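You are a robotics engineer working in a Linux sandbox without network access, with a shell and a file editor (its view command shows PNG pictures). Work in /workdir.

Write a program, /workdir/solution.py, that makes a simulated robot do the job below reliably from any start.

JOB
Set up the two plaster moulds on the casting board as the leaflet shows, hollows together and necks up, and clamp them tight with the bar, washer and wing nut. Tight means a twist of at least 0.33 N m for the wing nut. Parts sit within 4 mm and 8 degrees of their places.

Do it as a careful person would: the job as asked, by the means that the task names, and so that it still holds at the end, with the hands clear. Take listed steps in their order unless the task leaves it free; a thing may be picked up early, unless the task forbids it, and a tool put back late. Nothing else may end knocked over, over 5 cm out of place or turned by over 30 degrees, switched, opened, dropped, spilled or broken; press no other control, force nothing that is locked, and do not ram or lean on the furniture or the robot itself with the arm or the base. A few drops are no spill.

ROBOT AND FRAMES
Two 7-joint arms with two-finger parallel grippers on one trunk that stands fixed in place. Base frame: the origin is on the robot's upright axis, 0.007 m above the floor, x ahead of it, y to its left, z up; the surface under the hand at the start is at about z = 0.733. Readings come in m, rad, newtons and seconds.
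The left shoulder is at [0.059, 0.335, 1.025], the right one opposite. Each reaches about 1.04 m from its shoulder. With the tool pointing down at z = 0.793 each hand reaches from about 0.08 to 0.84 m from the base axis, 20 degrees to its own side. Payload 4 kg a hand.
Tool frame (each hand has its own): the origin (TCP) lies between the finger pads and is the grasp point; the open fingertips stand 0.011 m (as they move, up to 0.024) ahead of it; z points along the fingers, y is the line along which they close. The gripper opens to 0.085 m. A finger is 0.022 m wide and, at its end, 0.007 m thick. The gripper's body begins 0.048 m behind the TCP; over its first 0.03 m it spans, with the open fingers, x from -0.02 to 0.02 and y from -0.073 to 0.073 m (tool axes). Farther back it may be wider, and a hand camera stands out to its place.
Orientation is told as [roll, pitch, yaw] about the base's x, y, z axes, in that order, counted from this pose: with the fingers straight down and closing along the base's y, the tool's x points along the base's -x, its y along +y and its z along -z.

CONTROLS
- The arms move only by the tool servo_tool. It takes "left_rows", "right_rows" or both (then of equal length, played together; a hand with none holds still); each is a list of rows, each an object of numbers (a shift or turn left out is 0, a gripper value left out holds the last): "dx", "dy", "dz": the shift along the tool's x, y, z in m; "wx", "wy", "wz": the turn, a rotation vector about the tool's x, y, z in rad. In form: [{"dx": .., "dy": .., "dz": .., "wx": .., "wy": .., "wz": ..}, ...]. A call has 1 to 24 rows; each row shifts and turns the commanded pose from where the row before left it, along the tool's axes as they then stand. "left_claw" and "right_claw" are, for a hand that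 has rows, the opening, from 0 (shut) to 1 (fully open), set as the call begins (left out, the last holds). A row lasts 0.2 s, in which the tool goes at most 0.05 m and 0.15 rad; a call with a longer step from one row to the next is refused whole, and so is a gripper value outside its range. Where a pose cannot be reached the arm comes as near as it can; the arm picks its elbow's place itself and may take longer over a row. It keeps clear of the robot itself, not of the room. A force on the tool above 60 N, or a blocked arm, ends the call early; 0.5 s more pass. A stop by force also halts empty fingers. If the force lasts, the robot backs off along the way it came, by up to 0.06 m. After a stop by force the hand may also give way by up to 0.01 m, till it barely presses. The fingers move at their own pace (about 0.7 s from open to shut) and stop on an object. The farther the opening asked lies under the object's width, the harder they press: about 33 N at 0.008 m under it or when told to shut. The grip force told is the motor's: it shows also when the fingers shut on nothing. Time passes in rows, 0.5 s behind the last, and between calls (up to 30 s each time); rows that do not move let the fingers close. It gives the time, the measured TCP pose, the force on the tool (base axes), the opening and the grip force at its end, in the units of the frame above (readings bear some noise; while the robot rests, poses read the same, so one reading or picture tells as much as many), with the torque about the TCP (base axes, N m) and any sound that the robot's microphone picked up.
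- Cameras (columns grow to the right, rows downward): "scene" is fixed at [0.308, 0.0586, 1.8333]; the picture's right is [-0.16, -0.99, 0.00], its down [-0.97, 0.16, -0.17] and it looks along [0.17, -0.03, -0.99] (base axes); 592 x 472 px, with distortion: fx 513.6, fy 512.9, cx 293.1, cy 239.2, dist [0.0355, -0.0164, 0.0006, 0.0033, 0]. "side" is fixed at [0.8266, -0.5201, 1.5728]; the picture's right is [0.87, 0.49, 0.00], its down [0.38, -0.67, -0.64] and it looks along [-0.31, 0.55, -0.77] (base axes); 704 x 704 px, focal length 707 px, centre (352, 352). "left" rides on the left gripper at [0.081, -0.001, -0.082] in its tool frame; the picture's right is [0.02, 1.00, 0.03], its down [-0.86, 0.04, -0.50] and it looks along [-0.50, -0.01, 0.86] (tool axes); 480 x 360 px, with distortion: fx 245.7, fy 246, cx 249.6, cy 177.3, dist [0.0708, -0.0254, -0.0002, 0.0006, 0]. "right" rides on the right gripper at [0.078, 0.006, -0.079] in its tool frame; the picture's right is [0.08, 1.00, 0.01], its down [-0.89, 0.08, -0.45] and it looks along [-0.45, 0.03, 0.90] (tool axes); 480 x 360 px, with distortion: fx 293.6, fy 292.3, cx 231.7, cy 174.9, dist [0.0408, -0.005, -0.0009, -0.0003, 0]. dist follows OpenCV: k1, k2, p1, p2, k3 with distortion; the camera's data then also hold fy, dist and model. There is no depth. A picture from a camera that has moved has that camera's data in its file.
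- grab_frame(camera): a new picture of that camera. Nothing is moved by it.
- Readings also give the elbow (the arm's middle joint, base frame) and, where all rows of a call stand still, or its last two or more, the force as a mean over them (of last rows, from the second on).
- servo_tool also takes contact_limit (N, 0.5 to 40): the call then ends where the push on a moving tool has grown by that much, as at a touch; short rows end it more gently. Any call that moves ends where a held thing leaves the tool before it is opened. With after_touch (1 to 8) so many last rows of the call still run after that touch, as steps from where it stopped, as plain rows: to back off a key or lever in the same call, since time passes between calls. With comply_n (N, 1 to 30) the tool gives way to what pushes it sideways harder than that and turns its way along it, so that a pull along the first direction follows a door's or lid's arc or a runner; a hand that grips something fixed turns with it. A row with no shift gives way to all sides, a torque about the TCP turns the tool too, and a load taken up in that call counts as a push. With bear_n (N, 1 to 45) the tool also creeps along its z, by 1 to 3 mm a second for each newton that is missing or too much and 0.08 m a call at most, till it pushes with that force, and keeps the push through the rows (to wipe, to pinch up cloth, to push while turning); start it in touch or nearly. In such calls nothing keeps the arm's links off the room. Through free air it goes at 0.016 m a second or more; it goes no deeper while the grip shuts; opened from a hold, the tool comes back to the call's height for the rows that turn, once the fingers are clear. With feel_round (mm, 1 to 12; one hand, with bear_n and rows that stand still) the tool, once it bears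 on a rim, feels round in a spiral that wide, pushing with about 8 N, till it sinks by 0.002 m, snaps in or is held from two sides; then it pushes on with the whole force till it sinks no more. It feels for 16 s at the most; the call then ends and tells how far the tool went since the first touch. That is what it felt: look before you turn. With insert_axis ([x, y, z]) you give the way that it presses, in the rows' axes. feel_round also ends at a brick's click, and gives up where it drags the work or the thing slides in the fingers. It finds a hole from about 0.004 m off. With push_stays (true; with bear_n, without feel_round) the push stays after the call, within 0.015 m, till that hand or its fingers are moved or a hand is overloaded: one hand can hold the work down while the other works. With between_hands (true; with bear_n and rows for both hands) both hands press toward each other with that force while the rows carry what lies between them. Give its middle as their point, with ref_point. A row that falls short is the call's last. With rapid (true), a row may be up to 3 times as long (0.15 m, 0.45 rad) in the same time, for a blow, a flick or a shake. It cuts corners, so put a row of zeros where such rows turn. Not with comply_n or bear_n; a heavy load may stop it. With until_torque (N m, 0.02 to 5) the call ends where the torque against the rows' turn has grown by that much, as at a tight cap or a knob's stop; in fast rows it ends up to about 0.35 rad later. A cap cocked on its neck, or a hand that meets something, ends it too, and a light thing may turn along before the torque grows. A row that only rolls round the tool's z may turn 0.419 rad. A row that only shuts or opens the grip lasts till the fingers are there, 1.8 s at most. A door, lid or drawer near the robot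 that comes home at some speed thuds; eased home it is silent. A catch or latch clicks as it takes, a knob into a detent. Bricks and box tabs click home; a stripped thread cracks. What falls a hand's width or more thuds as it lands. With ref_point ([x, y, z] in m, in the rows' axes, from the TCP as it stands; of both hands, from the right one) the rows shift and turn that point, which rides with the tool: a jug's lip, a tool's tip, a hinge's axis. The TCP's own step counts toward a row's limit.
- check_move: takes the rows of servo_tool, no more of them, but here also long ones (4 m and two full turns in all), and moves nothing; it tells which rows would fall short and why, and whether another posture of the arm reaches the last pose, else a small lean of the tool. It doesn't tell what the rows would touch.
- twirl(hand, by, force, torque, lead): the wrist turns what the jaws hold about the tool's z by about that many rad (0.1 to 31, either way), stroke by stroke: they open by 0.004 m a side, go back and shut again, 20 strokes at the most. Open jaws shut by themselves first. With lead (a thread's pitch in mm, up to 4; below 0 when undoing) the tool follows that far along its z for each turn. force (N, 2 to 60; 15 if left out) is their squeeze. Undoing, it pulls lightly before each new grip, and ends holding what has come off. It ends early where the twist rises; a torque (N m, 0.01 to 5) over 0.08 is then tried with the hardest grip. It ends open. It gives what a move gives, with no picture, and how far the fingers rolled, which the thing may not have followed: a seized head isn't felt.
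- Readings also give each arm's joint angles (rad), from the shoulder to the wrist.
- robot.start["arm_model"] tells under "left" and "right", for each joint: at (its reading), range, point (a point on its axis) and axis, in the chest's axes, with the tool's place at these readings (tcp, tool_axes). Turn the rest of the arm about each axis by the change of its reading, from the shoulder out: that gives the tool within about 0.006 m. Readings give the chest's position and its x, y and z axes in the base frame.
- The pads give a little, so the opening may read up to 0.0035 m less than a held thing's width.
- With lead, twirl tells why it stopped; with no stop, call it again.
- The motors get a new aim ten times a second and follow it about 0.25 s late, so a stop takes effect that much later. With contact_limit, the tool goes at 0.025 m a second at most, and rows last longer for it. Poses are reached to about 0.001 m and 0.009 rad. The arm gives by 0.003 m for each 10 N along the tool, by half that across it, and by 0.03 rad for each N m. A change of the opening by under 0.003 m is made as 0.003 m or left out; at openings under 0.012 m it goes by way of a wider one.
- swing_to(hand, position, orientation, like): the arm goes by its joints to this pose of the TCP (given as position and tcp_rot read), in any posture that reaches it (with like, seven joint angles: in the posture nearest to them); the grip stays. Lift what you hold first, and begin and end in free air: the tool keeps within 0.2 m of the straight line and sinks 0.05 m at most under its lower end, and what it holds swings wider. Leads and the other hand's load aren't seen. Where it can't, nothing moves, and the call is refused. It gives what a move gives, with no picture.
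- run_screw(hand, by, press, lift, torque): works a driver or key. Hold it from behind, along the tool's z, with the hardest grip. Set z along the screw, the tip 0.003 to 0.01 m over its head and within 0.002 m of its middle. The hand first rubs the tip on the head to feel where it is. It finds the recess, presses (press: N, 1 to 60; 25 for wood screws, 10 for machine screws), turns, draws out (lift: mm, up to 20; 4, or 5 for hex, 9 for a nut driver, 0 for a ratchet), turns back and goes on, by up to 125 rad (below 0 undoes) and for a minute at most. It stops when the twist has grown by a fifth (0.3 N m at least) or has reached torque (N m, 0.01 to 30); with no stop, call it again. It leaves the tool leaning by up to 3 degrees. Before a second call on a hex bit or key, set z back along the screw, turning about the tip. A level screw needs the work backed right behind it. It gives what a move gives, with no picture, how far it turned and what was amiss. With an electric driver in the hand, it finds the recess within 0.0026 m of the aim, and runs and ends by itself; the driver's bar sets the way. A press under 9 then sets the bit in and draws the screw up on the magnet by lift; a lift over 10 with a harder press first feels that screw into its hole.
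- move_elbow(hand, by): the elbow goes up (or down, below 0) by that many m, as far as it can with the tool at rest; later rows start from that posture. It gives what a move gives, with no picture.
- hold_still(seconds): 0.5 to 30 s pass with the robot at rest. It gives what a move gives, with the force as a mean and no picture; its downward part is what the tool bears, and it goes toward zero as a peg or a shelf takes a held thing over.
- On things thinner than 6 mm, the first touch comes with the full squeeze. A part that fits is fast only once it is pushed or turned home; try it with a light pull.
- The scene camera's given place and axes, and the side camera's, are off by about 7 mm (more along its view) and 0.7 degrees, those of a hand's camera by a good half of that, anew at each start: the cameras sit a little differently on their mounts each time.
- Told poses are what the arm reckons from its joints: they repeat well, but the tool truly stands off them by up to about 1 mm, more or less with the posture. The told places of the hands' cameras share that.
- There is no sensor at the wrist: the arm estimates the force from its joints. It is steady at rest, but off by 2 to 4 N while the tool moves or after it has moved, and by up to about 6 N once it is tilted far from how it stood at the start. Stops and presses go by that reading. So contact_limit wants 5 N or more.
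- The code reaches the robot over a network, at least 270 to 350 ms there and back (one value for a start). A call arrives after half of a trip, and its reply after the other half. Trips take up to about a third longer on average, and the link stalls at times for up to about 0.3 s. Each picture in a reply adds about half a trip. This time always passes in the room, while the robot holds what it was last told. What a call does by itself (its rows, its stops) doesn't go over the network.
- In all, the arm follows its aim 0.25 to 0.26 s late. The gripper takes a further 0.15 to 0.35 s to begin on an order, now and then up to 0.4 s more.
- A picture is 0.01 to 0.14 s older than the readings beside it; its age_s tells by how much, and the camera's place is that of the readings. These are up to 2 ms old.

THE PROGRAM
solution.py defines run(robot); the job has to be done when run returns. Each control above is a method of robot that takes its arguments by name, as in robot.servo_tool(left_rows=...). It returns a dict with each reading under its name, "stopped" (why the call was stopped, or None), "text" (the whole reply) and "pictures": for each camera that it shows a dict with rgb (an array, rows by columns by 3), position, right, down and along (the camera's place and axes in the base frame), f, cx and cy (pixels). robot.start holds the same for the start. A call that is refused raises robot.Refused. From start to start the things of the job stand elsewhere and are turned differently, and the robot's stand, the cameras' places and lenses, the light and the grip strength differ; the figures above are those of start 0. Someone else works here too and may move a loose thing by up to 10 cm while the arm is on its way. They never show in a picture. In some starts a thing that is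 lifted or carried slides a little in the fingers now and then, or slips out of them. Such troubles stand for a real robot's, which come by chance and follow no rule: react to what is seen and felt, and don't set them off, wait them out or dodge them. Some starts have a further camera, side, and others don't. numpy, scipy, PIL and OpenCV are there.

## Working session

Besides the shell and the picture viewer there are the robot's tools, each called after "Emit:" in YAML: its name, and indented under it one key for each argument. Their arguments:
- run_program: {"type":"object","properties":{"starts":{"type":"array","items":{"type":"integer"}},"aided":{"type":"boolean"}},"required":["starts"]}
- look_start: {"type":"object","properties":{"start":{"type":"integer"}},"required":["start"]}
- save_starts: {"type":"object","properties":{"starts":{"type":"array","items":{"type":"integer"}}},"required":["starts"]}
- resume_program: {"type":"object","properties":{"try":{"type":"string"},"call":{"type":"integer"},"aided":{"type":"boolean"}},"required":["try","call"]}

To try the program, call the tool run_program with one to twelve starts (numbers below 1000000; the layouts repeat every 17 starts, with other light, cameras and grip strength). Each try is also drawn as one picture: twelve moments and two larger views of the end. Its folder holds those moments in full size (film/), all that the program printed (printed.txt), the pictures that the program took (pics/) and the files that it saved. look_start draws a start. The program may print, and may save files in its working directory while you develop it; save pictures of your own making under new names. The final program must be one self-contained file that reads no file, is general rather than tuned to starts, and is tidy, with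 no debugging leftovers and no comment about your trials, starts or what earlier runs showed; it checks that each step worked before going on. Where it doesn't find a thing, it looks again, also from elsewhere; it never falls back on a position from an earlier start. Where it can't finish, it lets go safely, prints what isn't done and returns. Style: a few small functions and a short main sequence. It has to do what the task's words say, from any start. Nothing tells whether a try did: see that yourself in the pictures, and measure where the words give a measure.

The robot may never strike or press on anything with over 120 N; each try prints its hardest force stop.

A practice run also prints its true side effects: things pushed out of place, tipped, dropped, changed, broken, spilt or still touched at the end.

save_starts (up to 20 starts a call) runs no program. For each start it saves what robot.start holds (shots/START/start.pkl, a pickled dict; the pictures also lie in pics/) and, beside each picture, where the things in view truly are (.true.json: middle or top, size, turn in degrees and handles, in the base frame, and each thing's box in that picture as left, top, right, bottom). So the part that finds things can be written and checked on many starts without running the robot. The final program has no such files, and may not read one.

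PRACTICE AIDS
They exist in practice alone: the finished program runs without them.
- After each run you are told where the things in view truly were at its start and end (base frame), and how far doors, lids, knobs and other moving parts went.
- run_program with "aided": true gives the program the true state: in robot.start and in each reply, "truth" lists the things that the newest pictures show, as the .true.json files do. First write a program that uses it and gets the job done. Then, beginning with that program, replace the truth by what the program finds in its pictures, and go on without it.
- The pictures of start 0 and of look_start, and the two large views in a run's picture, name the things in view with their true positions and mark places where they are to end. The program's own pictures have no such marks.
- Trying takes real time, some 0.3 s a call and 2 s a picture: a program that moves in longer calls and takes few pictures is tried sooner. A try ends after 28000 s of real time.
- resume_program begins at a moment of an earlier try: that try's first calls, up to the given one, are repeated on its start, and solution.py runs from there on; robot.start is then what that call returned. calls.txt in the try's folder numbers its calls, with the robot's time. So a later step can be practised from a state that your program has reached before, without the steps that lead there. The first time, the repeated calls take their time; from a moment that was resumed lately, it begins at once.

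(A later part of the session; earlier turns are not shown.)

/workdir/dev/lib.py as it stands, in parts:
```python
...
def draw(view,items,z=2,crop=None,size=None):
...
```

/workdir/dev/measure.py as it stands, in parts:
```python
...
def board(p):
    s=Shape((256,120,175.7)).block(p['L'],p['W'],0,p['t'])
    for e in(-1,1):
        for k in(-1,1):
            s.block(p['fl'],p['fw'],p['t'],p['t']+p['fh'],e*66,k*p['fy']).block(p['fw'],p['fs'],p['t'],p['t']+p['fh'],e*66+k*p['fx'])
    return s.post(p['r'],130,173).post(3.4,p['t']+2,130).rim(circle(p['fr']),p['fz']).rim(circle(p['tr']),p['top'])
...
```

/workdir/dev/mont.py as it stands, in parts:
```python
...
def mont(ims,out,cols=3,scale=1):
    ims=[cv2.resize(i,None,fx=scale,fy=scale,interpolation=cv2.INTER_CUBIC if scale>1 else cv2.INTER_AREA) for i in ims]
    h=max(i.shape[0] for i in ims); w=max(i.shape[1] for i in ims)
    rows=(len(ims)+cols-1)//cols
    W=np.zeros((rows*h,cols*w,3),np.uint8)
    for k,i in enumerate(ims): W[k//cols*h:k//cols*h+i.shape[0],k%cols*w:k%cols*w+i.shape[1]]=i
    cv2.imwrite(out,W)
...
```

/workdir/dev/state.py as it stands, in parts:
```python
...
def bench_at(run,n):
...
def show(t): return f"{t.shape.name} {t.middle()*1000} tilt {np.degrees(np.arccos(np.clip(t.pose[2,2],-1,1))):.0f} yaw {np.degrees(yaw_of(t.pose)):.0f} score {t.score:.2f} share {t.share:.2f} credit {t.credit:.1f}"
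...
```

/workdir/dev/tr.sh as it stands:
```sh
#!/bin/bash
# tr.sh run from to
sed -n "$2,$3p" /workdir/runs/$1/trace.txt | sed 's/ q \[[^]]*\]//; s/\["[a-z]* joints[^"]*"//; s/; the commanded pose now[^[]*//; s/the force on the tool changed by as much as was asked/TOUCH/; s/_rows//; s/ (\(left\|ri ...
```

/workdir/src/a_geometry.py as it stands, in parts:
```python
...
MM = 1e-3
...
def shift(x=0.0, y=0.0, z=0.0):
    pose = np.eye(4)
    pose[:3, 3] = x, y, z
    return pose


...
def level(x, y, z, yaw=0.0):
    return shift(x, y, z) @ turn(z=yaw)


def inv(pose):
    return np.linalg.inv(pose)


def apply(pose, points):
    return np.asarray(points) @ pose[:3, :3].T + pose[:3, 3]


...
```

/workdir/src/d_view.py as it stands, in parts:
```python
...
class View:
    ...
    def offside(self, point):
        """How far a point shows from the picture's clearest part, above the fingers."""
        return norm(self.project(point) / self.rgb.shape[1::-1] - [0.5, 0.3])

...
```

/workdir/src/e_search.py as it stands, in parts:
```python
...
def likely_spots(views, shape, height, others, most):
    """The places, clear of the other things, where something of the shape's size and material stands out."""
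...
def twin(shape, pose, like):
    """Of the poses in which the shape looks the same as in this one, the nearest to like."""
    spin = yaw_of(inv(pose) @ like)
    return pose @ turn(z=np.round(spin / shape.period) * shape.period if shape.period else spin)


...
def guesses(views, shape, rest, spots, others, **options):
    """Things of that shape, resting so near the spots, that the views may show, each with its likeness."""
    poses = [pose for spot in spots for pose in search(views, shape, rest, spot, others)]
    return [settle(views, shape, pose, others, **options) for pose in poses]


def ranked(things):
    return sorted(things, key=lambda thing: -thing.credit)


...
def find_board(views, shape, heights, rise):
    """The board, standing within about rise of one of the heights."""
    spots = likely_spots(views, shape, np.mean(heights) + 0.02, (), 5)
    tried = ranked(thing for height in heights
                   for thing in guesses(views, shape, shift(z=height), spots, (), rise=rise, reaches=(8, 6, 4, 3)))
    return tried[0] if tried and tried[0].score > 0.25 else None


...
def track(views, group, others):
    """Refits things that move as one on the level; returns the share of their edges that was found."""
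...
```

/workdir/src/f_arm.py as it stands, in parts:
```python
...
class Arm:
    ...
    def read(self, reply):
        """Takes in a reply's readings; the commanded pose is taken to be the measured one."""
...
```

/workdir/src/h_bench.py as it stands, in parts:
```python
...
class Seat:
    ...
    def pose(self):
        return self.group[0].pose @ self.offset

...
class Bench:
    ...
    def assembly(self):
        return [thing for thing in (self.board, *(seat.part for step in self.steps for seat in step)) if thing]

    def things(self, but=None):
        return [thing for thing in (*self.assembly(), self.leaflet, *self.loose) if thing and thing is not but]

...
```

```bash
cd /workdir && python3 dev/digest.py 027_start141 70 | cut -c1-170; python3 dev/digest.py 027_start143 60 | cut -c1-170
```

```text
027_start141 moves 22 [601] END cpu 916 strokes 0 [] sounds [] short 0
  [94]    held mould half share 0.79 [ 0.5  0.7 11.1  1.4 26.4  1.7]
  [110] DROPPED
  [133]   found mould half [603.5  72.9 775.7] 0.82/0.71 err [-0.5 -0.1 -1.3] yaw 0.8 tilt 0.0/0
  not picked: [99] MOVE mould half left seat cost 0.00 from [603.1  72.9 807.5] to [561.6 192.6 841.5] tilts [ 0. -0.] w 51 gap 9 cpu 39
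  [144] DROPPED
  [178] propped?
  [178]   found mould half [603.5  72.9 775.7] 0.82/0.71 err [-0.5 -0.1 -1.3] yaw 0.8 tilt 0.0/0
  [195] propped?
  [195]   found mould half [603.5  72.9 775.7] 0.82/0.71 err [-0.5 -0.1 -1.3] yaw 0.8 tilt 0.0/0
  [212] propped?
  [212]   found mould half [540.9 190.  795.4] 0.52/0.54 err [100.9  10.  -15.6] yaw 89.7 tilt 85.4/0
  not picked: [133] MOVE mould half left seat cost 0.00 from [442.4  59.9 808. ] to [561.6 192.6 841.5] tilts [ 0. -0.] w 51 gap 9 cpu 55
  [215]    other mould half 0.29 (0.29 0.23) moved 1.4 err [101.8  10.8 -15.5] yaw 89.3 tilt 85.4/0
  [245] propped?
  [245]   found mould half [603.4  72.9 776.2] 0.82/0.71 err [-0.6 -0.1 -0.8] yaw 0.7 tilt 0.0/0
  [262] propped?
  [262]   found mould half [603.4  72.9 776.2] 0.82/0.71 err [-0.6 -0.1 -0.8] yaw 0.7 tilt 0.0/0
  [280] propped?
  [280]   found mould half [205.4  11.4 726.3] 0.52/0.62 err [-178.6   25.4  -28.7] yaw -87.7 tilt 67.6/90
  not picked: [212] MOVE mould half left seat cost 0.28 from [603.5  72.9 815.1] to [561.6 192.6 849.5] tilts [-0.  0.] w 51 gap 9 cpu 457
  [293]    held mould half share 0.83 [  0.1   0.    3.6   0.3 -13.3  -2.4]
  [298]    over seat 3.2 stopped in row 7 
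  [322] MOVE clamp bar left SIDE cost 0.04 from [428.7 -60.3 761.3] to [548.  -96.  761.4] tilts [-0.  0.] w 39 gap 9 cpu 887
  [325]    review clamp bar 0.95 (0.00 0.14) moved 69.0 err [-0.7  0.4  0. ] yaw -0.5 tilt 0.0/0
  not picked: [322] MOVE clamp bar left SIDE cost 0.04 from [428.7 -60.3 761.3] to [548.  -96.  761.4] tilts [-0.  0.] w 39 gap 9 cpu 887
  [325] MOVE clamp bar left SIDE cost 0.00 from [ 423.3 -109.6  761.4] to [548.  -96.  761.4] tilts [-0.  0.] w 39 gap 9 cpu 888
  [342]   found clamp bar [548.1 -96.7 743. ] 0.97/0.87 err [ 0.1  0.3 -0. ] yaw -0.2 tilt 0.0/0
  [342] MOVE clamp bar left SIDE cost 0.03 from [548.1 -96.7 761.3] to [548.  -96.  761.4] tilts [0. 0.] w 39 gap 9 cpu 890
  [361]   found clamp bar [549.1 -95.9 742.9] 0.95/0.87 err [ 0.1  0.1 -0.1] yaw -0.1 tilt 0.0/0
  [361] MOVE clamp bar right SIDE cost 0.01 from [549.1 -95.9 761.2] to [548.  -96.  761.4] tilts [0. 0.] w 39 gap 9 cpu 892
  [381]   found clamp bar [547.7 -95.6 743. ] 0.95/0.95 err [-0.3  0.4 -0. ] yaw -0.0 tilt 0.0/0
  [381] MOVE clamp bar right SIDE cost 0.03 from [547.7 -95.6 761.3] to [548.  -96.  761.4] tilts [0. 0.] w 39 gap 9 cpu 894
  [395]    held clamp bar share 0.76 [ 0.1 -0.3  3.   0.7 -1.2 -2. ]
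  [396] DROPPED
  [420]   found clamp bar [ 504.5 -138.9  743. ] 0.95/0.82 err [ 80.5 -28.9   0. ] yaw -37.8 tilt 0.0/0
  [420] MOVE clamp bar left SIDE cost 0.00 from [ 504.5 -138.9  761.4] to [548.  -96.  761.4] tilts [0. 0.] w 39 gap 9 cpu 899
  [438]   found clamp bar [548.1 -96.7 742.9] 0.96/0.86 err [119.1 -35.7  -0.1] yaw -5.5 tilt 0.0/0
  [438] MOVE clamp bar right SIDE cost 0.18 from [551.1 -97.9 762. ] to [545.4 -94.2 762.1] tilts [-10. -10.] w 39 gap 9 cpu 901
  [458]   found clamp bar [548.  -94.8 742.9] 0.92/0.94 err [-0.   0.2 -0.1] yaw 0.2 tilt 0.0/180
  [458] MOVE clamp bar right SIDE cost 0.25 from [548.  -94.8 761.2] to [548.  -96.  761.4] tilts [0. 0.] w 39 gap 9 cpu 903
  [477]   found clamp bar [547.9 -96.4 742.8] 0.97/0.96 err [-1.1  0.6 -0.2] yaw -0.2 tilt 0.0/180
  [477] MOVE clamp bar left SIDE cost 0.26 from [547.9 -96.4 761.2] to [548.  -96.  761.4] tilts [-0.  0.] w 39 gap 9 cpu 905
  [497]   found clamp bar [548.1 -96.6 742.9] 0.93/0.86 err [ 0.1  0.4 -0.1] yaw 0.1 tilt 0.0/180
  [497] MOVE clamp bar left SIDE cost 0.29 from [548.4 -96.8 762. ] to [548.3 -96.2 762.1] tilts [15. 15.] w 39 gap 9 cpu 907
  [516]   found clamp bar [548.3 -96.4 742.8] 0.96/0.86 err [119.3 -35.4  -0.2] yaw -13.2 tilt 0.0/0
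  [516] MOVE clamp bar right SIDE cost 0.29 from [543.9 -93.9 762.5] to [543.6 -93.6 762.7] tilts [15. 15.] w 39 gap 9 cpu 909
  [536]   found clamp bar [548.3 -96.3 742.8] 0.96/0.95 err [-0.7 -0.3 -0.2] yaw 0.1 tilt 0.0/180
  [536] MOVE clamp bar left SIDE cost 0.41 from [543.9 -93.9 762.4] to [543.3 -94.2 762.7] tilts [-15. -15.] w 39 gap 9 cpu 911
  [551]    held clamp bar share 0.82 [ 1.3  0.1  2.6 -0.   4.4  1.2]
  [556]   found clamp bar [547.9 -95.8 742.9] 0.95/0.90 err [118.9 -34.8  -0.1] yaw -3.5 tilt 0.0/0
  [556] MOVE clamp bar right SIDE cost 0.18 from [544.9 -94.7 762. ] to [551.  -97.1 762.1] tilts [-10. -10.] w 39 gap 9 cpu 913
  [576]   found clamp bar [548.9 -96.5 743. ] 0.96/0.94 err [-0.1  0.5  0. ] yaw 0.1 tilt 0.0/180
  [576] MOVE clamp bar right SIDE cost 0.23 from [551.9 -97.6 762.1] to [587.  -27.  762.1] tilts [10. 10.] w 39 gap 9 cpu 914
  [595]   found clamp bar [588.2 -23.7 742.6] 0.96/0.95 err [-0.8  0.3 -0.4] yaw 0.3 tilt 0.0/180
027_start143 moves 17 [696] END cpu 1014 strokes 0 [] sounds [('159', "heard: thud', 'stopped in row 5 (left hand): ")] short 0
  [61]    held mould foot share 0.69 [-3.5 -0.3  2.7  1.6 -3.9 -0.4]
  [110]    held mould half share 0.79 [-0.4 -0.   6.2 -2.1 15.1 -0.9]
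  [127] DROPPED
  [148]   found mould half [409.5 276.  756.3] 0.79/0.73 err [-0.5  0.   0.3] yaw 68.2 tilt 90.0/90
  not picked: [115] MOVE mould half left seat cost 0.00 from [376.4 296.5 810.2] to [568.4 130.2 845.1] tilts [ 0. -0.] w 52 gap 9 cpu 43
  [159] DROPPED
  [179]   found mould half [ 529.9 -179.   756.7] 0.81/0.84 err [-0.1  0.   0.7] yaw 34.7 tilt 90.0/90
  not picked: [148] MOVE mould half left seat cost 0.00 from [ 459.9 -107.1  810.3] to [568.4 130.2 845.1] tilts [-0.  0.] w 52 gap 9 cpu 6
  [194]    held mould half share 0.78 [-0.3 -0.   3.4  0.1  7.  -0.9]
  [199] MOVE mould half right SIDE cost 1.13 from [ 540.9 -204.9  764.4] to [ 638.1 -147.4  807.2] tilts [ 45. -45.] w 52 gap 9 cpu 84
  [212] REFUSED swing_to it found no way there; nothing moved
  [220]   found mould half [ 635.8 -140.1  779.2] 0.70/0.82 err [ 0.8 -0.1  0.2] yaw 0.3 tilt 0.0/0
  [242] MOVE mould half left SIDE cost 1.14 from [435.9 268.4 764.6] to [ 633.8 -131.9  806.5] tilts [-40.  50.] w 52 gap 9 cpu 93
  [288]   found mould half [411.8 275.2 756.2] 0.78/0.73 err [-0.2  0.2  0.2] yaw 8.4 tilt 90.0/90
  [288] MOVE mould half left SIDE cost 1.32 from [435.1 268.4 766.4] to [ 625.8 -139.8  803.3] tilts [-20.  70.] w 52 gap 9 cpu 117
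  [301]    held mould half share 0.68 [-0.7 -0.4  2.6  2.  53.9  1.4]
  [307]    held mould half share 0.68 [-4.6  0.3  1.7 -0.5  5.9 -1.4]
  [332]   found mould half [412.  274.6 756.2] 0.79/0.76 err [-0.   0.6  0.2] yaw 13.2 tilt 90.0/90
  [332] MOVE mould half left SIDE cost 1.39 from [438.4 267.1 764.5] to [ 627.7 -140.2  806.5] tilts [-40.  50.] w 52 gap 9 cpu 139
  [339]    review mould half 0.44 (0.25 0.54) moved 1.1 err [0.3 1.2 0.5] yaw -49.9 tilt 90.0/90
  [356]   found mould half [410.9 274.9 756.4] 0.72/0.75 err [-0.1 -0.1  0.4] yaw -61.5 tilt 90.0/90
  [356] MOVE mould half left SIDE cost 1.59 from [434.2 268.1 766.6] to [588.8 278.2 803.3] tilts [-20.  70.] w 52 gap 9 cpu 142
  [395]   found mould half [587.2 267.9 778.8] 0.77/0.68 err [-0.8 -0.1 -0.2] yaw 0.4 tilt 0.0/0
  [398] BOARD GONE
  [472] propped?
  [472]   found mould foot [593.3  53.4 769.5] 0.50/0.53 err [-0.7  0.4 -0.5] yaw 0.1 tilt 1.4/0
  [472] propped?
  [472]   found mould half [598.4  70.5 813.4] 0.67/0.66 err [ 0.4  0.5 -0.6] yaw 0.2 tilt 0.1/0
  [472] propped?
  [472]   found mould half [561.5 -50.2 813.7] 0.62/0.65 err [-0.5  0.8 -0.3] yaw -0.2 tilt 0.3/0
  [472] propped?
  [472]   found mould half [550.2 -86.9 813.5] 0.52/0.65 err [-0.8 -0.9 -0.5] yaw 0.1 tilt 3.0/0
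  not picked: [395] MOVE mould half left seat cost 0.00 from [587.2 267.9 810.2] to [557.   96.  845.1] tilts [0. 0.] w 52 gap 9 cpu 167
  [472] MOVE mould half left SIDE cost 0.27 from [598.4  70.6 844.8] to [406.  264.  810.4] tilts [0.1 0. ] w 52 gap 9 cpu 644
  [509]   found mould half [405.1 264.4 778.8] 0.78/0.72 err [ 0.1  0.4 -0.2] yaw -0.3 tilt 0.0/0
  [522]    track 0.44 err [1.7 5.7 1.2] yaw -0.1 tilt 0.0/0
  [525]    track 0.44 err [1.4 3.7 1.1] yaw 0.2 tilt 0.0/0
  [527]    over seat 6.1 stopped in row 5 
  [528]    over seat 5.6 stopped in row 5 
  [575]    track 0.53 err [2.2 5.2 0.4] yaw 0.6 tilt 0.0/0
  [578]    held mould half share 0.44 [-0.5 -0.1  4.9 -4.4 13.2  0.6]
  [578]    track 0.53 err [2.2 5.2 0.4] yaw 0.7 tilt 0.0/0
  [580]    over seat 7.7 stopped in row 5 
  [581]    over seat 7.8 stopped in row 6 
  [585]    track 0.53 err [2.1 5.2 0.4] yaw 0.5 tilt 0.0/0
  [588]    track 0.53 err [2.1 5.2 0.4] yaw 0.5 tilt 0.0/0
  [590]    over seat 8.7 stopped in row 6 
  [591]    over seat 8.6 stopped in row 6 
  [595]    track 0.52 err [1.2 5.1 0.4] yaw 0.6 tilt 0.0/0
  [598]    track 0.52 err [1.2 5.  0.4] yaw 0.7 tilt 0.0/0
  [600]    over seat 8.0 stopped in row 6 
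  [601]    over seat 7.9 stopped in row 6 
  [658] propped?
  [658]   found mould half [405.1 264.4 778.8] 0.78/0.72 err [ 0.1  0.4 -0.2] yaw -0.3 tilt 0.0/0
  [658] propped?
  [658]   found mould half [561.2 -49.7 814. ] 0.62/0.65 err [ 0.2  0.3 -0. ] yaw 0.2 tilt 0.5/0
  [675] propped?
  [675]   found mould half [561.2 -49.7 814. ] 0.62/0.65 err [ 0.2  0.3 -0. ] yaw 0.2 tilt 0.5/0
  [692] propped?
  [692]   found mould half [561.2 -49.7 814. ] 0.62/0.65 err [ 0.2  0.3 -0. ] yaw 0.2 tilt 0.5/0
```

```bash
cd /workdir && awk -F'[][]' '$2>=395 && $2<=472' runs/027_start143/log.txt | cut -c1-170 | head -20; bash dev/tr.sh 027_start143 396 440 60 | cut -c1-70 | grep -v look | head -40; bash dev/tr.sh 027_start143 252 270 220
```

```text
[395]   found mould half [587.2 267.9 778.8] 0.77/0.68 err [-0.8 -0.1 -0.2] yaw 0.4 tilt 0.0/0
[395] MOVE mould half left seat cost 0.00 from [587.2 267.9 810.2] to [557.   96.  845.1] tilts [0. 0.] w 52 gap 9 cpu 167
[398]    review mould half 0.78 (0.78 0.75) moved 0.7 err [-0.3 -0.1  0.2] yaw 0.4 tilt 0.0/0
[398] BOARD GONE
[442]    inspected mould half 0.50 [  6.9  -1.6  -0.8  -5.5 -13.6  -0.9] goal err [3.6 7.1 0.5] yaw 0.1 tilt 0.0/0
[442]    inspected mould half 0.37 [-6.5  1.2 -0.2  5.2 10.8  4.7] goal err [3.8 7.8 0.5] yaw -0.0 tilt 0.0/0
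[442]    inspected mould half 0.33 [-0.9  1.4 -0.6  6.7  1.3 -2.7] goal err [3.2 7.1 0.5] yaw 0.1 tilt 0.0/0
[442]    inspected mould foot 0.34 [-1.8  1.  -0.2 -0.9 -2.8  5.7] goal err [2.5 7.3 0.3] yaw -0.0 tilt 0.0/0
[472] propped?
[472]   found mould foot [593.3  53.4 769.5] 0.50/0.53 err [-0.7  0.4 -0.5] yaw 0.1 tilt 1.4/0
[472] propped?
[472]   found mould half [598.4  70.5 813.4] 0.67/0.66 err [ 0.4  0.5 -0.6] yaw 0.2 tilt 0.1/0
[472] propped?
[472]   found mould half [561.5 -50.2 813.7] 0.62/0.65 err [-0.5  0.8 -0.3] yaw -0.2 tilt 0.3/0
[472] propped?
[472]   found mould half [550.2 -86.9 813.5] 0.52/0.65 err [-0.8 -0.9 -0.5] yaw 0.1 tilt 3.0/0
[472] MOVE mould half left SIDE cost 0.27 from [598.4  70.6 844.8] to [406.  264.  810.4] tilts [0.1 0. ] w 52 gap 9 cpu 644
396 swing {hand: right} -> t1075 [ 299.6 -579.8 1048.2] F [2
397 swing {hand: left} -> t1078 [587.5 267.7 958.6] F [0.1, 
399 swing {hand: left} -> t1083 [ 299.7  580.2 1048.3] F [0.
400 swing {hand: right} -> t1093 [542.3  52.5 977.8] F [0.5,
402 swing {hand: right} -> t1100 [542.2  52.7 978.3] F [1.2,
404 swing {hand: right} -> t1108 [542.7  52.8 978.3] F [0.1,
406 swing {hand: right} -> t1113 [ 300.  -580.1 1048.1] F [2
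407 swing {hand: left} -> t1123 [542.1  52.6 978.4] F [1.1, 
409 swing {hand: left} -> t1130 [542.4  52.4 978. ] F [-0.7,
411 swing {hand: left} -> t1138 [542.3  52.8 978.2] F [0.1, 
413 swing {hand: left} -> t1143 [ 379.6  520.1 1052.6] F [0.
415 swing {hand: left} -> t1148 [ 399.7  149.9 1052.7] F [0.
417 swing {hand: left} -> t1150 [ 580.3  219.9 1053. ] F [-0
419 swing {hand: left} -> t1154 [ 600.1  520.5 1052.8] F [1.
421 swing {hand: left} -> t1157 [ 299.8  579.9 1048.6] F [1.
422 swing {hand: right} -> t1159 [ 380.4 -519.2 1052.9] F [-
424 swing {hand: right} -> t1164 [ 400.1 -150.  1053.4] F [0
426 swing {hand: right} -> t1166 [ 580.4 -220.1 1052.9] F [-
428 swing {hand: right} -> t1170 [ 600.  -520.2 1052.9] F [1
430 swing {hand: right} -> t1182 [577.5  -0.5 978.4] F [0.0,
432 swing {hand: right} -> t1190 [577.9  -1.3 979. ] F [1.2,
434 swing {hand: right} -> t1197 [577.9  -1.4 979.4] F [0.2,
436 swing {hand: right} -> t1203 [ 299.4 -580.  1048.8] F [1
437 swing {hand: left} -> t1212 [577.7  -0.9 978.1] F [2.1, 
439 swing {hand: left} -> t1220 [578.   -1.2 979. ] F [0.7, 
252 servo {left: (1, [0.0, 0.0, 0.0, 0.0, 0.0, 0.0]), left_claw: 0.47} -> t658 [436.9 268.2 765.9] F [2.1, -0.8, -0.5] T [0.27, 0.29, -0.14] o 0.0521 g 64.8  ]
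253 servo {left: (3, [-19.3, -0.0, -23.0, 0.0, 0.0, 0.0])} -> t659 [436.4 268.2 795.4] F [0.6, -1.8, -0.9] T [0.25, 0.0, -0.16] o 0.0521 g 64.6  ]
254 servo {left: (7, [-123.4, -0.9, -154.5, 4.5, 48.1, -3.6])} -> t662 [437.  267.8 993.4] F [3.0, -1.2, -2.1] T [0.21, 0.31, -0.1] o 0.0521 g 64.8  ]
255 swing {hand: left} -> t668 [ 633.8 -131.4 1034.9] F [0.9, 0.0, 1.7] T [0.2, 0.25, 0.0] o 0.0521 g 64.9  []
256 look {camera: left}
257 servo {left: (11, [-169.8, 0.5, 138.8, -0.7, 23.5, -3.3]), contact_limit: 7} -> t677 [ 632.8 -132.1  836.3] F [3.3, -0.6, 3.2] T [0.41, 0.43, -0.31] o 0.0521 g 64.7 stopped in row 11: TOUCH
258 servo {left: (7, [-16.8, -1.1, 12.2, 10.5, 19.5, 0.1]), contact_limit: 7} -> t679 [ 633.  -132.1  836.5] F [2.4, -2.8, 3.8] T [0.73, 0.46, -0.17] o 0.0521 g 65.0 stopped in row 3: TOUCH
259 servo {left: (3, [23.0, 0.1, -19.2, 0.0, -0.0, -0.0])} -> t680 [ 632.7 -131.1  865.8] F [-0.2, -0.3, 2.0] T [0.32, 0.06, 0.02] o 0.0521 g 65.2  ]
260 servo {left: (6, [132.1, 0.4, -107.7, -2.5, -13.0, 2.8])} -> t682 [ 631.9 -130.2 1037. ] F [-0.7, -0.7, 1.5] T [0.21, 0.0, 0.08] o 0.0521 g 65.0  ]
261 swing {hand: left} -> t688 [437.7 267.3 994.3] F [1.9, -1.0, -0.7] T [0.3, 0.14, -0.13] o 0.0521 g 64.7  []
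262 look {camera: left}
263 servo {left: (11, [135.7, 0.4, 173.1, -3.2, -17.7, 2.8]), contact_limit: 7} -> t698 [438.7 267.2 774.4] F [2.7, -0.3, 0.3] T [0.03, -0.07, 0.11] o 0.0521 g 65.2  ]
264 servo {left: (5, [4.8, 0.1, 6.4, -2.2, -2.4, 0.6]), contact_limit: 7} -> t700 [438.8 267.4 766.2] F [0.6, 1.2, 0.5] T [0.03, -0.05, 0.03] o 0.0521 g 64.9  ]
265 servo {left: (1, [0.0, 0.0, 0.0, 0.0, 0.0, 0.0]), left_claw: 0.75} -> t702 [438.7 267.1 766.3] F [0.9, -1.4, 0.0] T [0.26, 0.03, -0.12] o 0.0641 g 0.1  ]
266 servo {left: (5, [-37.4, 0.1, -47.0, 0.0, 0.0, 0.0])} -> t704 [438.1 267.5 826.7] F [0.8, 0.2, -0.1] T [0.1, 0.04, 0.01] o 0.0641 g 0.0  ]
267 look {camera: left}
268 servo {left: (3, [-18.7, 0.1, -23.5, 0.0, 0.0, -0.0])} -> t706 [438.3 267.5 857.1] F [1.7, -1.5, -0.9] T [0.5, 0.15, -0.15] o 0.0641 g 0.1  ]
269 servo {left: (5, [-82.5, 0.2, -105.8, 2.2, 25.3, -1.8])} -> t708 [438.8 267.2 991.7] F [0.2, -0.8, 1.1] T [0.15, -0.17, -0.16] o 0.0641 g 0.0  ]
270 swing {hand: left} -> t712 [ 368.4  534.3 1052.9] F [1.0, -1.2, 1.1] T [0.26, 0.08, -0.11] o 0.0641 g 0.1  []
```

```bash
cd /workdir && export OMP_NUM_THREADS=1 OPENBLAS_NUM_THREADS=1 && cat > /tmp/t5.py <<'E'
exec(open('/workdir/dev/state.py').read())
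b,V=bench_at('runs/027_start141',133)
p=np.array([.384,-.014,.755])
ns=sorted([n for n in V if 144<n<=212],key=lambda n:V[n].offside(p))[:6]
print(ns)
mont([draw(V[n],[],z=1) for n in ns],'/tmp/m.png',3)
E
python3 /tmp/t5.py; bash dev/tr.sh 027_start141 139 147 220
```

```text
[182, 148, 191, 152, 161, 201]
139 servo {left: (4, [-0.1, -0.0, 60.1, -1.0, 1.0, -0.3]), contact_limit: 7} -> t387 [442.4  59.5 808.1] F [1.2, -3.0, 1.7] T [0.29, 0.16, 0.17] o 0.0689 g 0.1  ]
140 look {camera: left}
141 servo {left: (1, [0.1, 0.1, 0.8, -1.0, 1.0, 5.4]), contact_limit: 7} -> t389 [442.4  59.5 807.2] F [0.8, -3.6, 1.2] T [0.38, 0.09, 0.2] o 0.0689 g 0.1  ]
142 servo {left: (1, [0.0, 0.0, 0.0, 0.0, 0.0, 0.0]), left_claw: 0.45} -> t391 [442.1  59.2 807.4] F [-0.6, -1.8, 0.1] T [0.12, -0.06, 0.13] o 0.0504 g 79.6  ]
143 servo {left: (3, [0.1, -0.1, -30.0, -0.0, 0.0, 0.0])} -> t393 [442.4  59.6 837.9] F [0.2, -0.6, -3.2] T [-0.02, 0.02, 0.13] o 0.0504 g 80.2  ]
144 servo {left: (6, [0.9, -0.7, -164.4, -1.0, 0.0, 0.0])} -> t394 [441.9  60.1 934.8] F [1.4, -2.3, -0.7] T [0.22, 0.21, 0.02] o 0.0388 g 0.1 stopped in row 4: the held thing left the tool; the commanded pose is now the
145 servo {left: (1, [0.0, -0.1, -18.2, 0.0, 0.0, -0.0])} -> t395 [441.6  60.2 953.7] F [-0.4, -1.2, -0.9] T [0.03, -0.2, 0.0] o 0.0388 g 0.0  ]
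146 swing {hand: left} -> t396 [441.5  60.2 953.2] F [-0.4, -1.2, -1.0] T [0.04, -0.2, 0.0] o 0.0388 g 0.1  []
147 servo {left: (1, [0.0, 0.0, 0.0, 0.0, 0.0, 0.0]), left_claw: 1.0} -> t398 [441.5  60.2 953.2] F [-0.5, -1.2, -0.9] T [0.03, -0.21, 0.0] o 0.0847 g 0.0  ]
```

View /tmp/m.png

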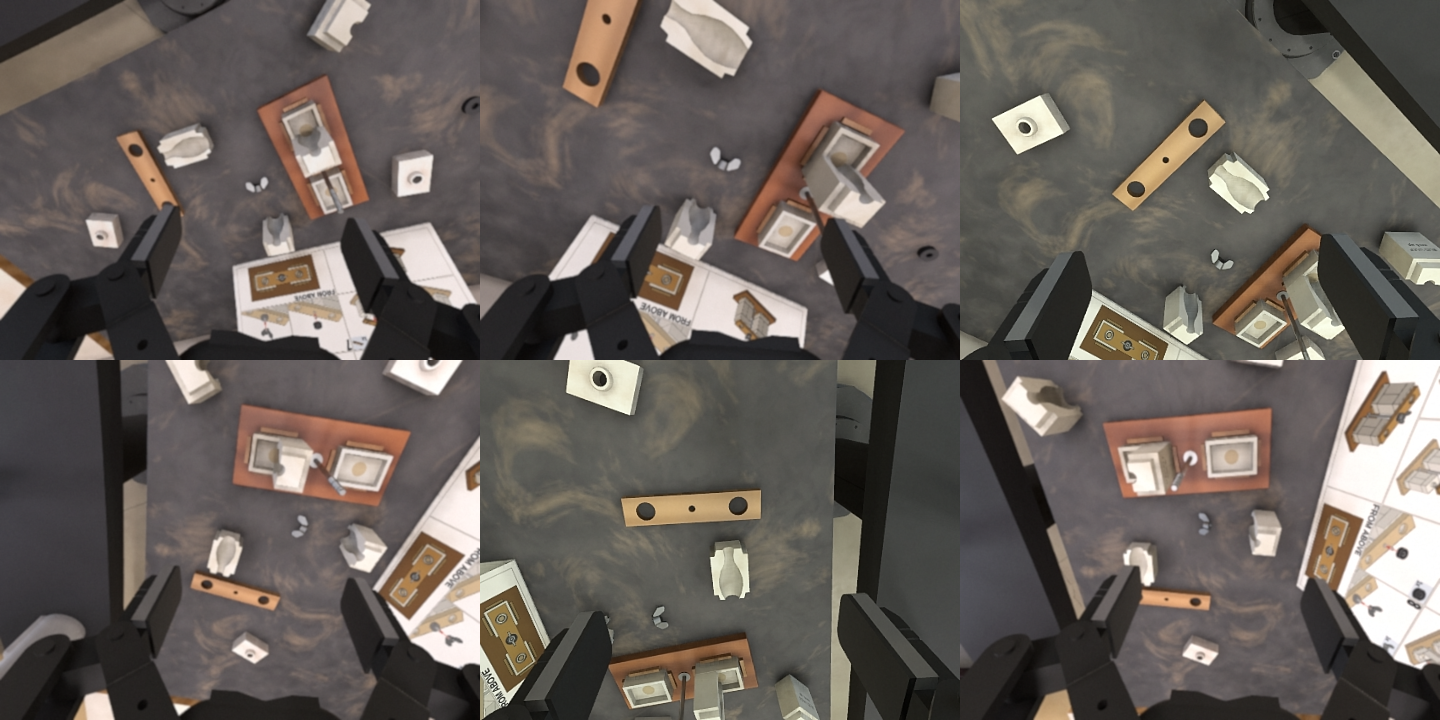

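```bash
cd /workdir && export OMP_NUM_THREADS=1 OPENBLAS_NUM_THREADS=1 && sed -n '255,258p;300,304p' runs/027_start143/trace.txt | cut -c1-260; ls runs/027_start143/o2[5-9]* runs/027_start143/o30*; cat > /tmp/t5.py <<'E'
exec(open('/workdir/dev/state.py').read())
b,V=bench_at('runs/027_start143',242)
for t in b.things(): print(show(t))
v=V[256]; print(v.tool)
mont([draw(V[n],[(t.shape,t.pose) for t in b.things()],z=1.5) for n in (256,301)],'/tmp/m.png',2)
for n,z in ((256,.8363),(301,.83)):
    tool=V[n].tool.copy(); tool[2,3]=z
    print('stud in tool',apply(inv(tool)@b.board.pose,[0,0,b.board.shape.size[2]])*1000)
E
python3 /tmp/t5.py
```

```text
255 swing {'hand': 'left'} -> t668 [ 633.8 -131.4 1034.9] F [0.9, 0.0, 1.7] T [0.2, 0.25, 0.0] o 0.0521 g 64.9 q [ 0.4  0.7 -0.   1.2 -0.9  0.8  1.4]  []
256 look {'camera': 'left'}
257 servo {'left_rows': (11, [-169.8, 0.5, 138.8, -0.7, 23.5, -3.3]), 'contact_limit': 7} -> t677 [ 632.8 -132.1  836.3] F [3.3, -0.6, 3.2] T [0.41, 0.43, -0.31] o 0.0521 g 64.7 q [ 0.3  1.  -0.3  1.4 -1.2  0.5  1.9] stopped in row 11 (left hand): the force on
258 servo {'left_rows': (7, [-16.8, -1.1, 12.2, 10.5, 19.5, 0.1]), 'contact_limit': 7} -> t679 [ 633.  -132.1  836.5] F [2.4, -2.8, 3.8] T [0.73, 0.46, -0.17] o 0.0521 g 65.0 q [ 0.3  1.  -0.3  1.4 -1.2  0.5  2. ] stopped in row 3 (left hand): the force on the
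300 swing {'hand': 'left'} -> t798 [ 625.3 -139.9 1031.5] F [-0.6, 2.1, 1.6] T [-0.31, 0.14, -0.42] o 0.0516 g 64.7 q [ 1.   0.8  0.   1.5  1.6  0.9 -2.1]  []
301 look {'camera': 'left'}
302 servo {'left_rows': (11, [-203.5, -0.1, 78.1, 1.3, -55.2, -1.3]), 'contact_limit': 7} -> t808 [ 624.7 -140.2  845.1] F [0.9, 0.8, 2.1] T [-0.17, 0.21, -0.29] o 0.0516 g 65.1 q [ 1.1  1.1  0.   1.5  1.8  0.9 -2.5] stopped in row 11 (left hand): the force on
303 servo {'left_rows': (11, [-29.4, 0.1, 11.6, -0.4, -3.2, -9.3]), 'contact_limit': 7} -> t809 [ 624.6 -139.8  845.5] F [-0.5, -0.9, 4.3] T [0.11, 0.42, -0.13] o 0.0516 g 65.0 q [ 1.1  1.1  0.   1.5  1.8  0.9 -2.5] stopped in row 3 (left hand): the force on t
304 servo {'left_rows': (3, [27.7, -0.1, -11.6, 0.0, -0.0, -0.0])} -> t811 [ 624.  -139.5  874.6] F [0.0, 1.1, -0.2] T [-0.23, -0.01, -0.33] o 0.0516 g 65.0 q [ 1.   1.   0.   1.5  1.8  0.9 -2.5]  ["left joints allow a turn about the tool's z of: [5.411, -0.52
runs/027_start143/o250_review.jpg
runs/027_start143/o256_held.jpg
runs/027_start143/o262_held.jpg
runs/027_start143/o291_review.jpg
runs/027_start143/o293_review.jpg
runs/027_start143/o295_review.jpg
runs/027_start143/o301_held.jpg
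runs/027_start143/o307_held.jpg
casting board [542.43  52.7  822.42] tilt 0 yaw 72 score 0.69 share 0.37 credit 59.1
mould foot [523.17  -7.36 769.63] tilt 0 yaw 72 score 0.00 share 0.00 credit 0.0
mould foot [562.77 113.36 769.61] tilt 0 yaw 72 score 0.00 share 0.00 credit 0.0
mould half [528.93  10.05 813.74] tilt 0 yaw 72 score 0.00 share 0.00 credit 0.0
mould half [568.57 130.75 813.72] tilt 0 yaw 72 score 0.00 share 0.00 credit 0.0
mould half [517.4  -24.76 813.74] tilt 0 yaw -108 score 0.00 share 0.00 credit 0.0
leaflet [764.92  79.76 798.11] tilt 0 yaw -10 score 0.64 share 0.00 credit 0.0
clamp bar [397.28  21.36 745.12] tilt 0 yaw 85 score 0.94 share 0.75 credit 117.9
mould collar [ 355.48 -162.82  755.41] tilt 0 yaw 100 score 0.80 share 0.70 credit 155.0
mould collar [479.4  352.45 755.31] tilt 0 yaw 160 score 0.83 share 0.68 credit 148.6
wing nut [412.   172.4  744.96] tilt 115 yaw -2 score 0.74 share 0.61 credit 58.9
washer [692.45 292.97 742.48] tilt 0 yaw 0 score 0.66 share 0.54 credit 22.7
mould half [409.5  276.05 756.31] tilt 90 yaw -128 score 0.79 share 0.73 credit 162.3
[[ 0.17 -0.97  0.2   0.63]
 [-0.62 -0.26 -0.74 -0.13]
 [ 0.77 -0.   -0.64  1.04]
 [ 0.    0.    0.    1.  ]]
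stud in tool [ -75.49   39.73 -199.52]
stud in tool [  42.8  -190.23 -107.45]
```

View /tmp/m.png

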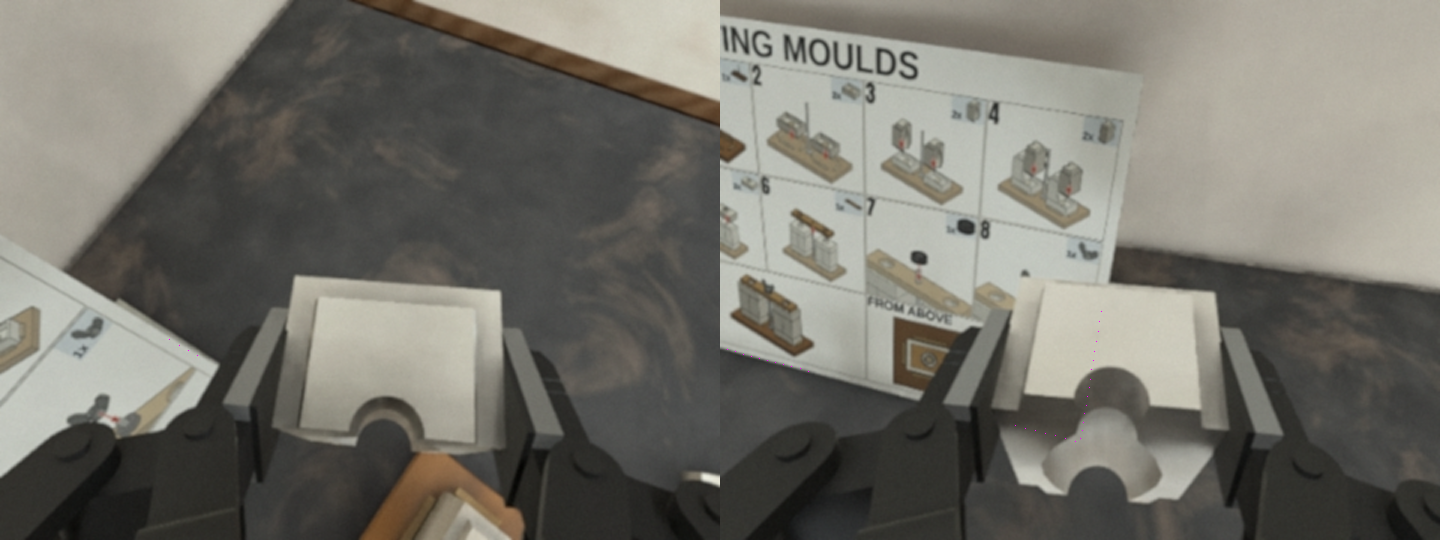

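View /workdir/runs/027_start143/film.png

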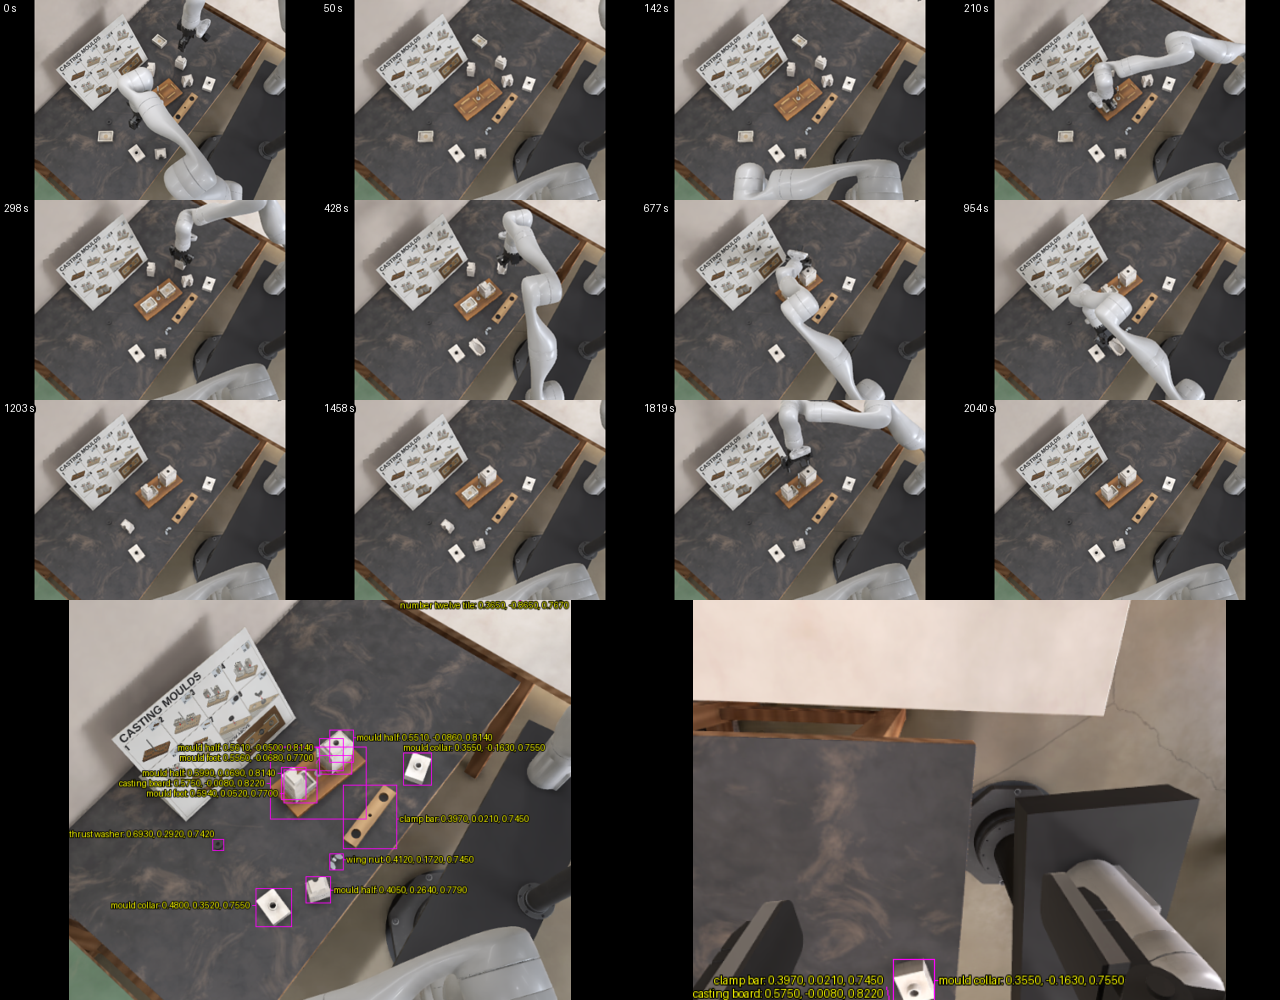

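```bash
cd /workdir && export OMP_NUM_THREADS=1 OPENBLAS_NUM_THREADS=1 && cat > /tmp/t6.py <<'E'
exec(open('/workdir/dev/state.py').read())
b,V=bench_at('runs/027_start143',395)
board=b.board; true=level(.575,-.008,board.pose[2,3],np.radians(73))
def put(pose):
    ch=twin(board.shape,pose,board.pose)@inv(board.pose)
    for t in b.assembly(): t.pose=ch@t.pose
views=[V[n] for n in V if 400<n<430]; near=[V[n] for n in V if 430<n<=442]
print(len(views),len(near))
f=find_board(views,board.shape,[b.table],0.5*MM); print(show(f))
spots = likely_spots(views, board.shape, b.table + 0.02, (), 5)
for t in ranked(guesses(views, board.shape, shift(z=b.table), spots, (), rise=.5*MM, reaches=(8, 6, 4, 3)))[:5]: print('  ',show(t))
for name,group in (('board',[board]),('all',b.assembly())):
  for vs in (near,):
    for dx,dy in ((0,0),(4,0),(8,0),(-8,0),(12,0),(0,5),(0,-8),(8,8),(16,0)):
        put(true@shift(dx*MM,dy*MM)); t=time.time()
        s=track(vs,group,b.things()); print(name,dx,dy,'%.2f'%s,(inv(true)@board.pose)[:2,3]*1000,'%.1f'%(time.time()-t))
E
python3 /tmp/t6.py
```

```text
14 6
casting board [577.66  -0.87 823.15] tilt 0 yaw 73 score 0.32 share 0.31 credit 17.7
   casting board [577.66  -0.87 823.15] tilt 0 yaw 73 score 0.32 share 0.31 credit 17.7
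   casting board [ 559.5  -649.29  822.37] tilt 0 yaw 8 score 0.13 share 0.13 credit 1.4
   casting board [ 224.36 -304.56  822.31] tilt 0 yaw 92 score 0.15 share 0.11 credit 1.3
   casting board [401.91  50.9  822.33] tilt 0 yaw 91 score 0.15 share 0.08 credit 0.6
   casting board [ 571.73 -664.58  822.4 ] tilt 0 yaw 171 score 0.00 share 0.00 credit 0.0
board 0 0 0.65 [ 0.06 -0.43] 0.1
board 4 0 0.64 [ 0.04 -0.44] 0.1
board 8 0 0.37 [ 7.57 -0.29] 0.1
board -8 0 0.38 [-7.66 -0.42] 0.1
board 12 0 0.35 [ 9.76 -0.41] 0.1
board 0 5 0.27 [-0.  5.] 0.1
board 0 -8 0.24 [-0. -8.] 0.1
board 8 8 0.18 [8. 8.] 0.1
board 16 0 0.32 [15.51 -0.42] 0.1
all 0 0 0.35 [-0.14 -1.39] 0.4
all 4 0 0.33 [-0.08 -1.39] 0.4
all 8 0 0.25 [8. 0.] 0.4
all -8 0 0.52 [-6.54 -1.47] 0.4
all 12 0 0.22 [12. -0.] 0.4
all 0 5 0.20 [0. 5.] 0.4
all 0 -8 0.22 [ 0. -8.] 0.4
all 8 8 0.14 [8. 8.] 0.4
all 16 0 0.21 [16. -0.] 0.4
```

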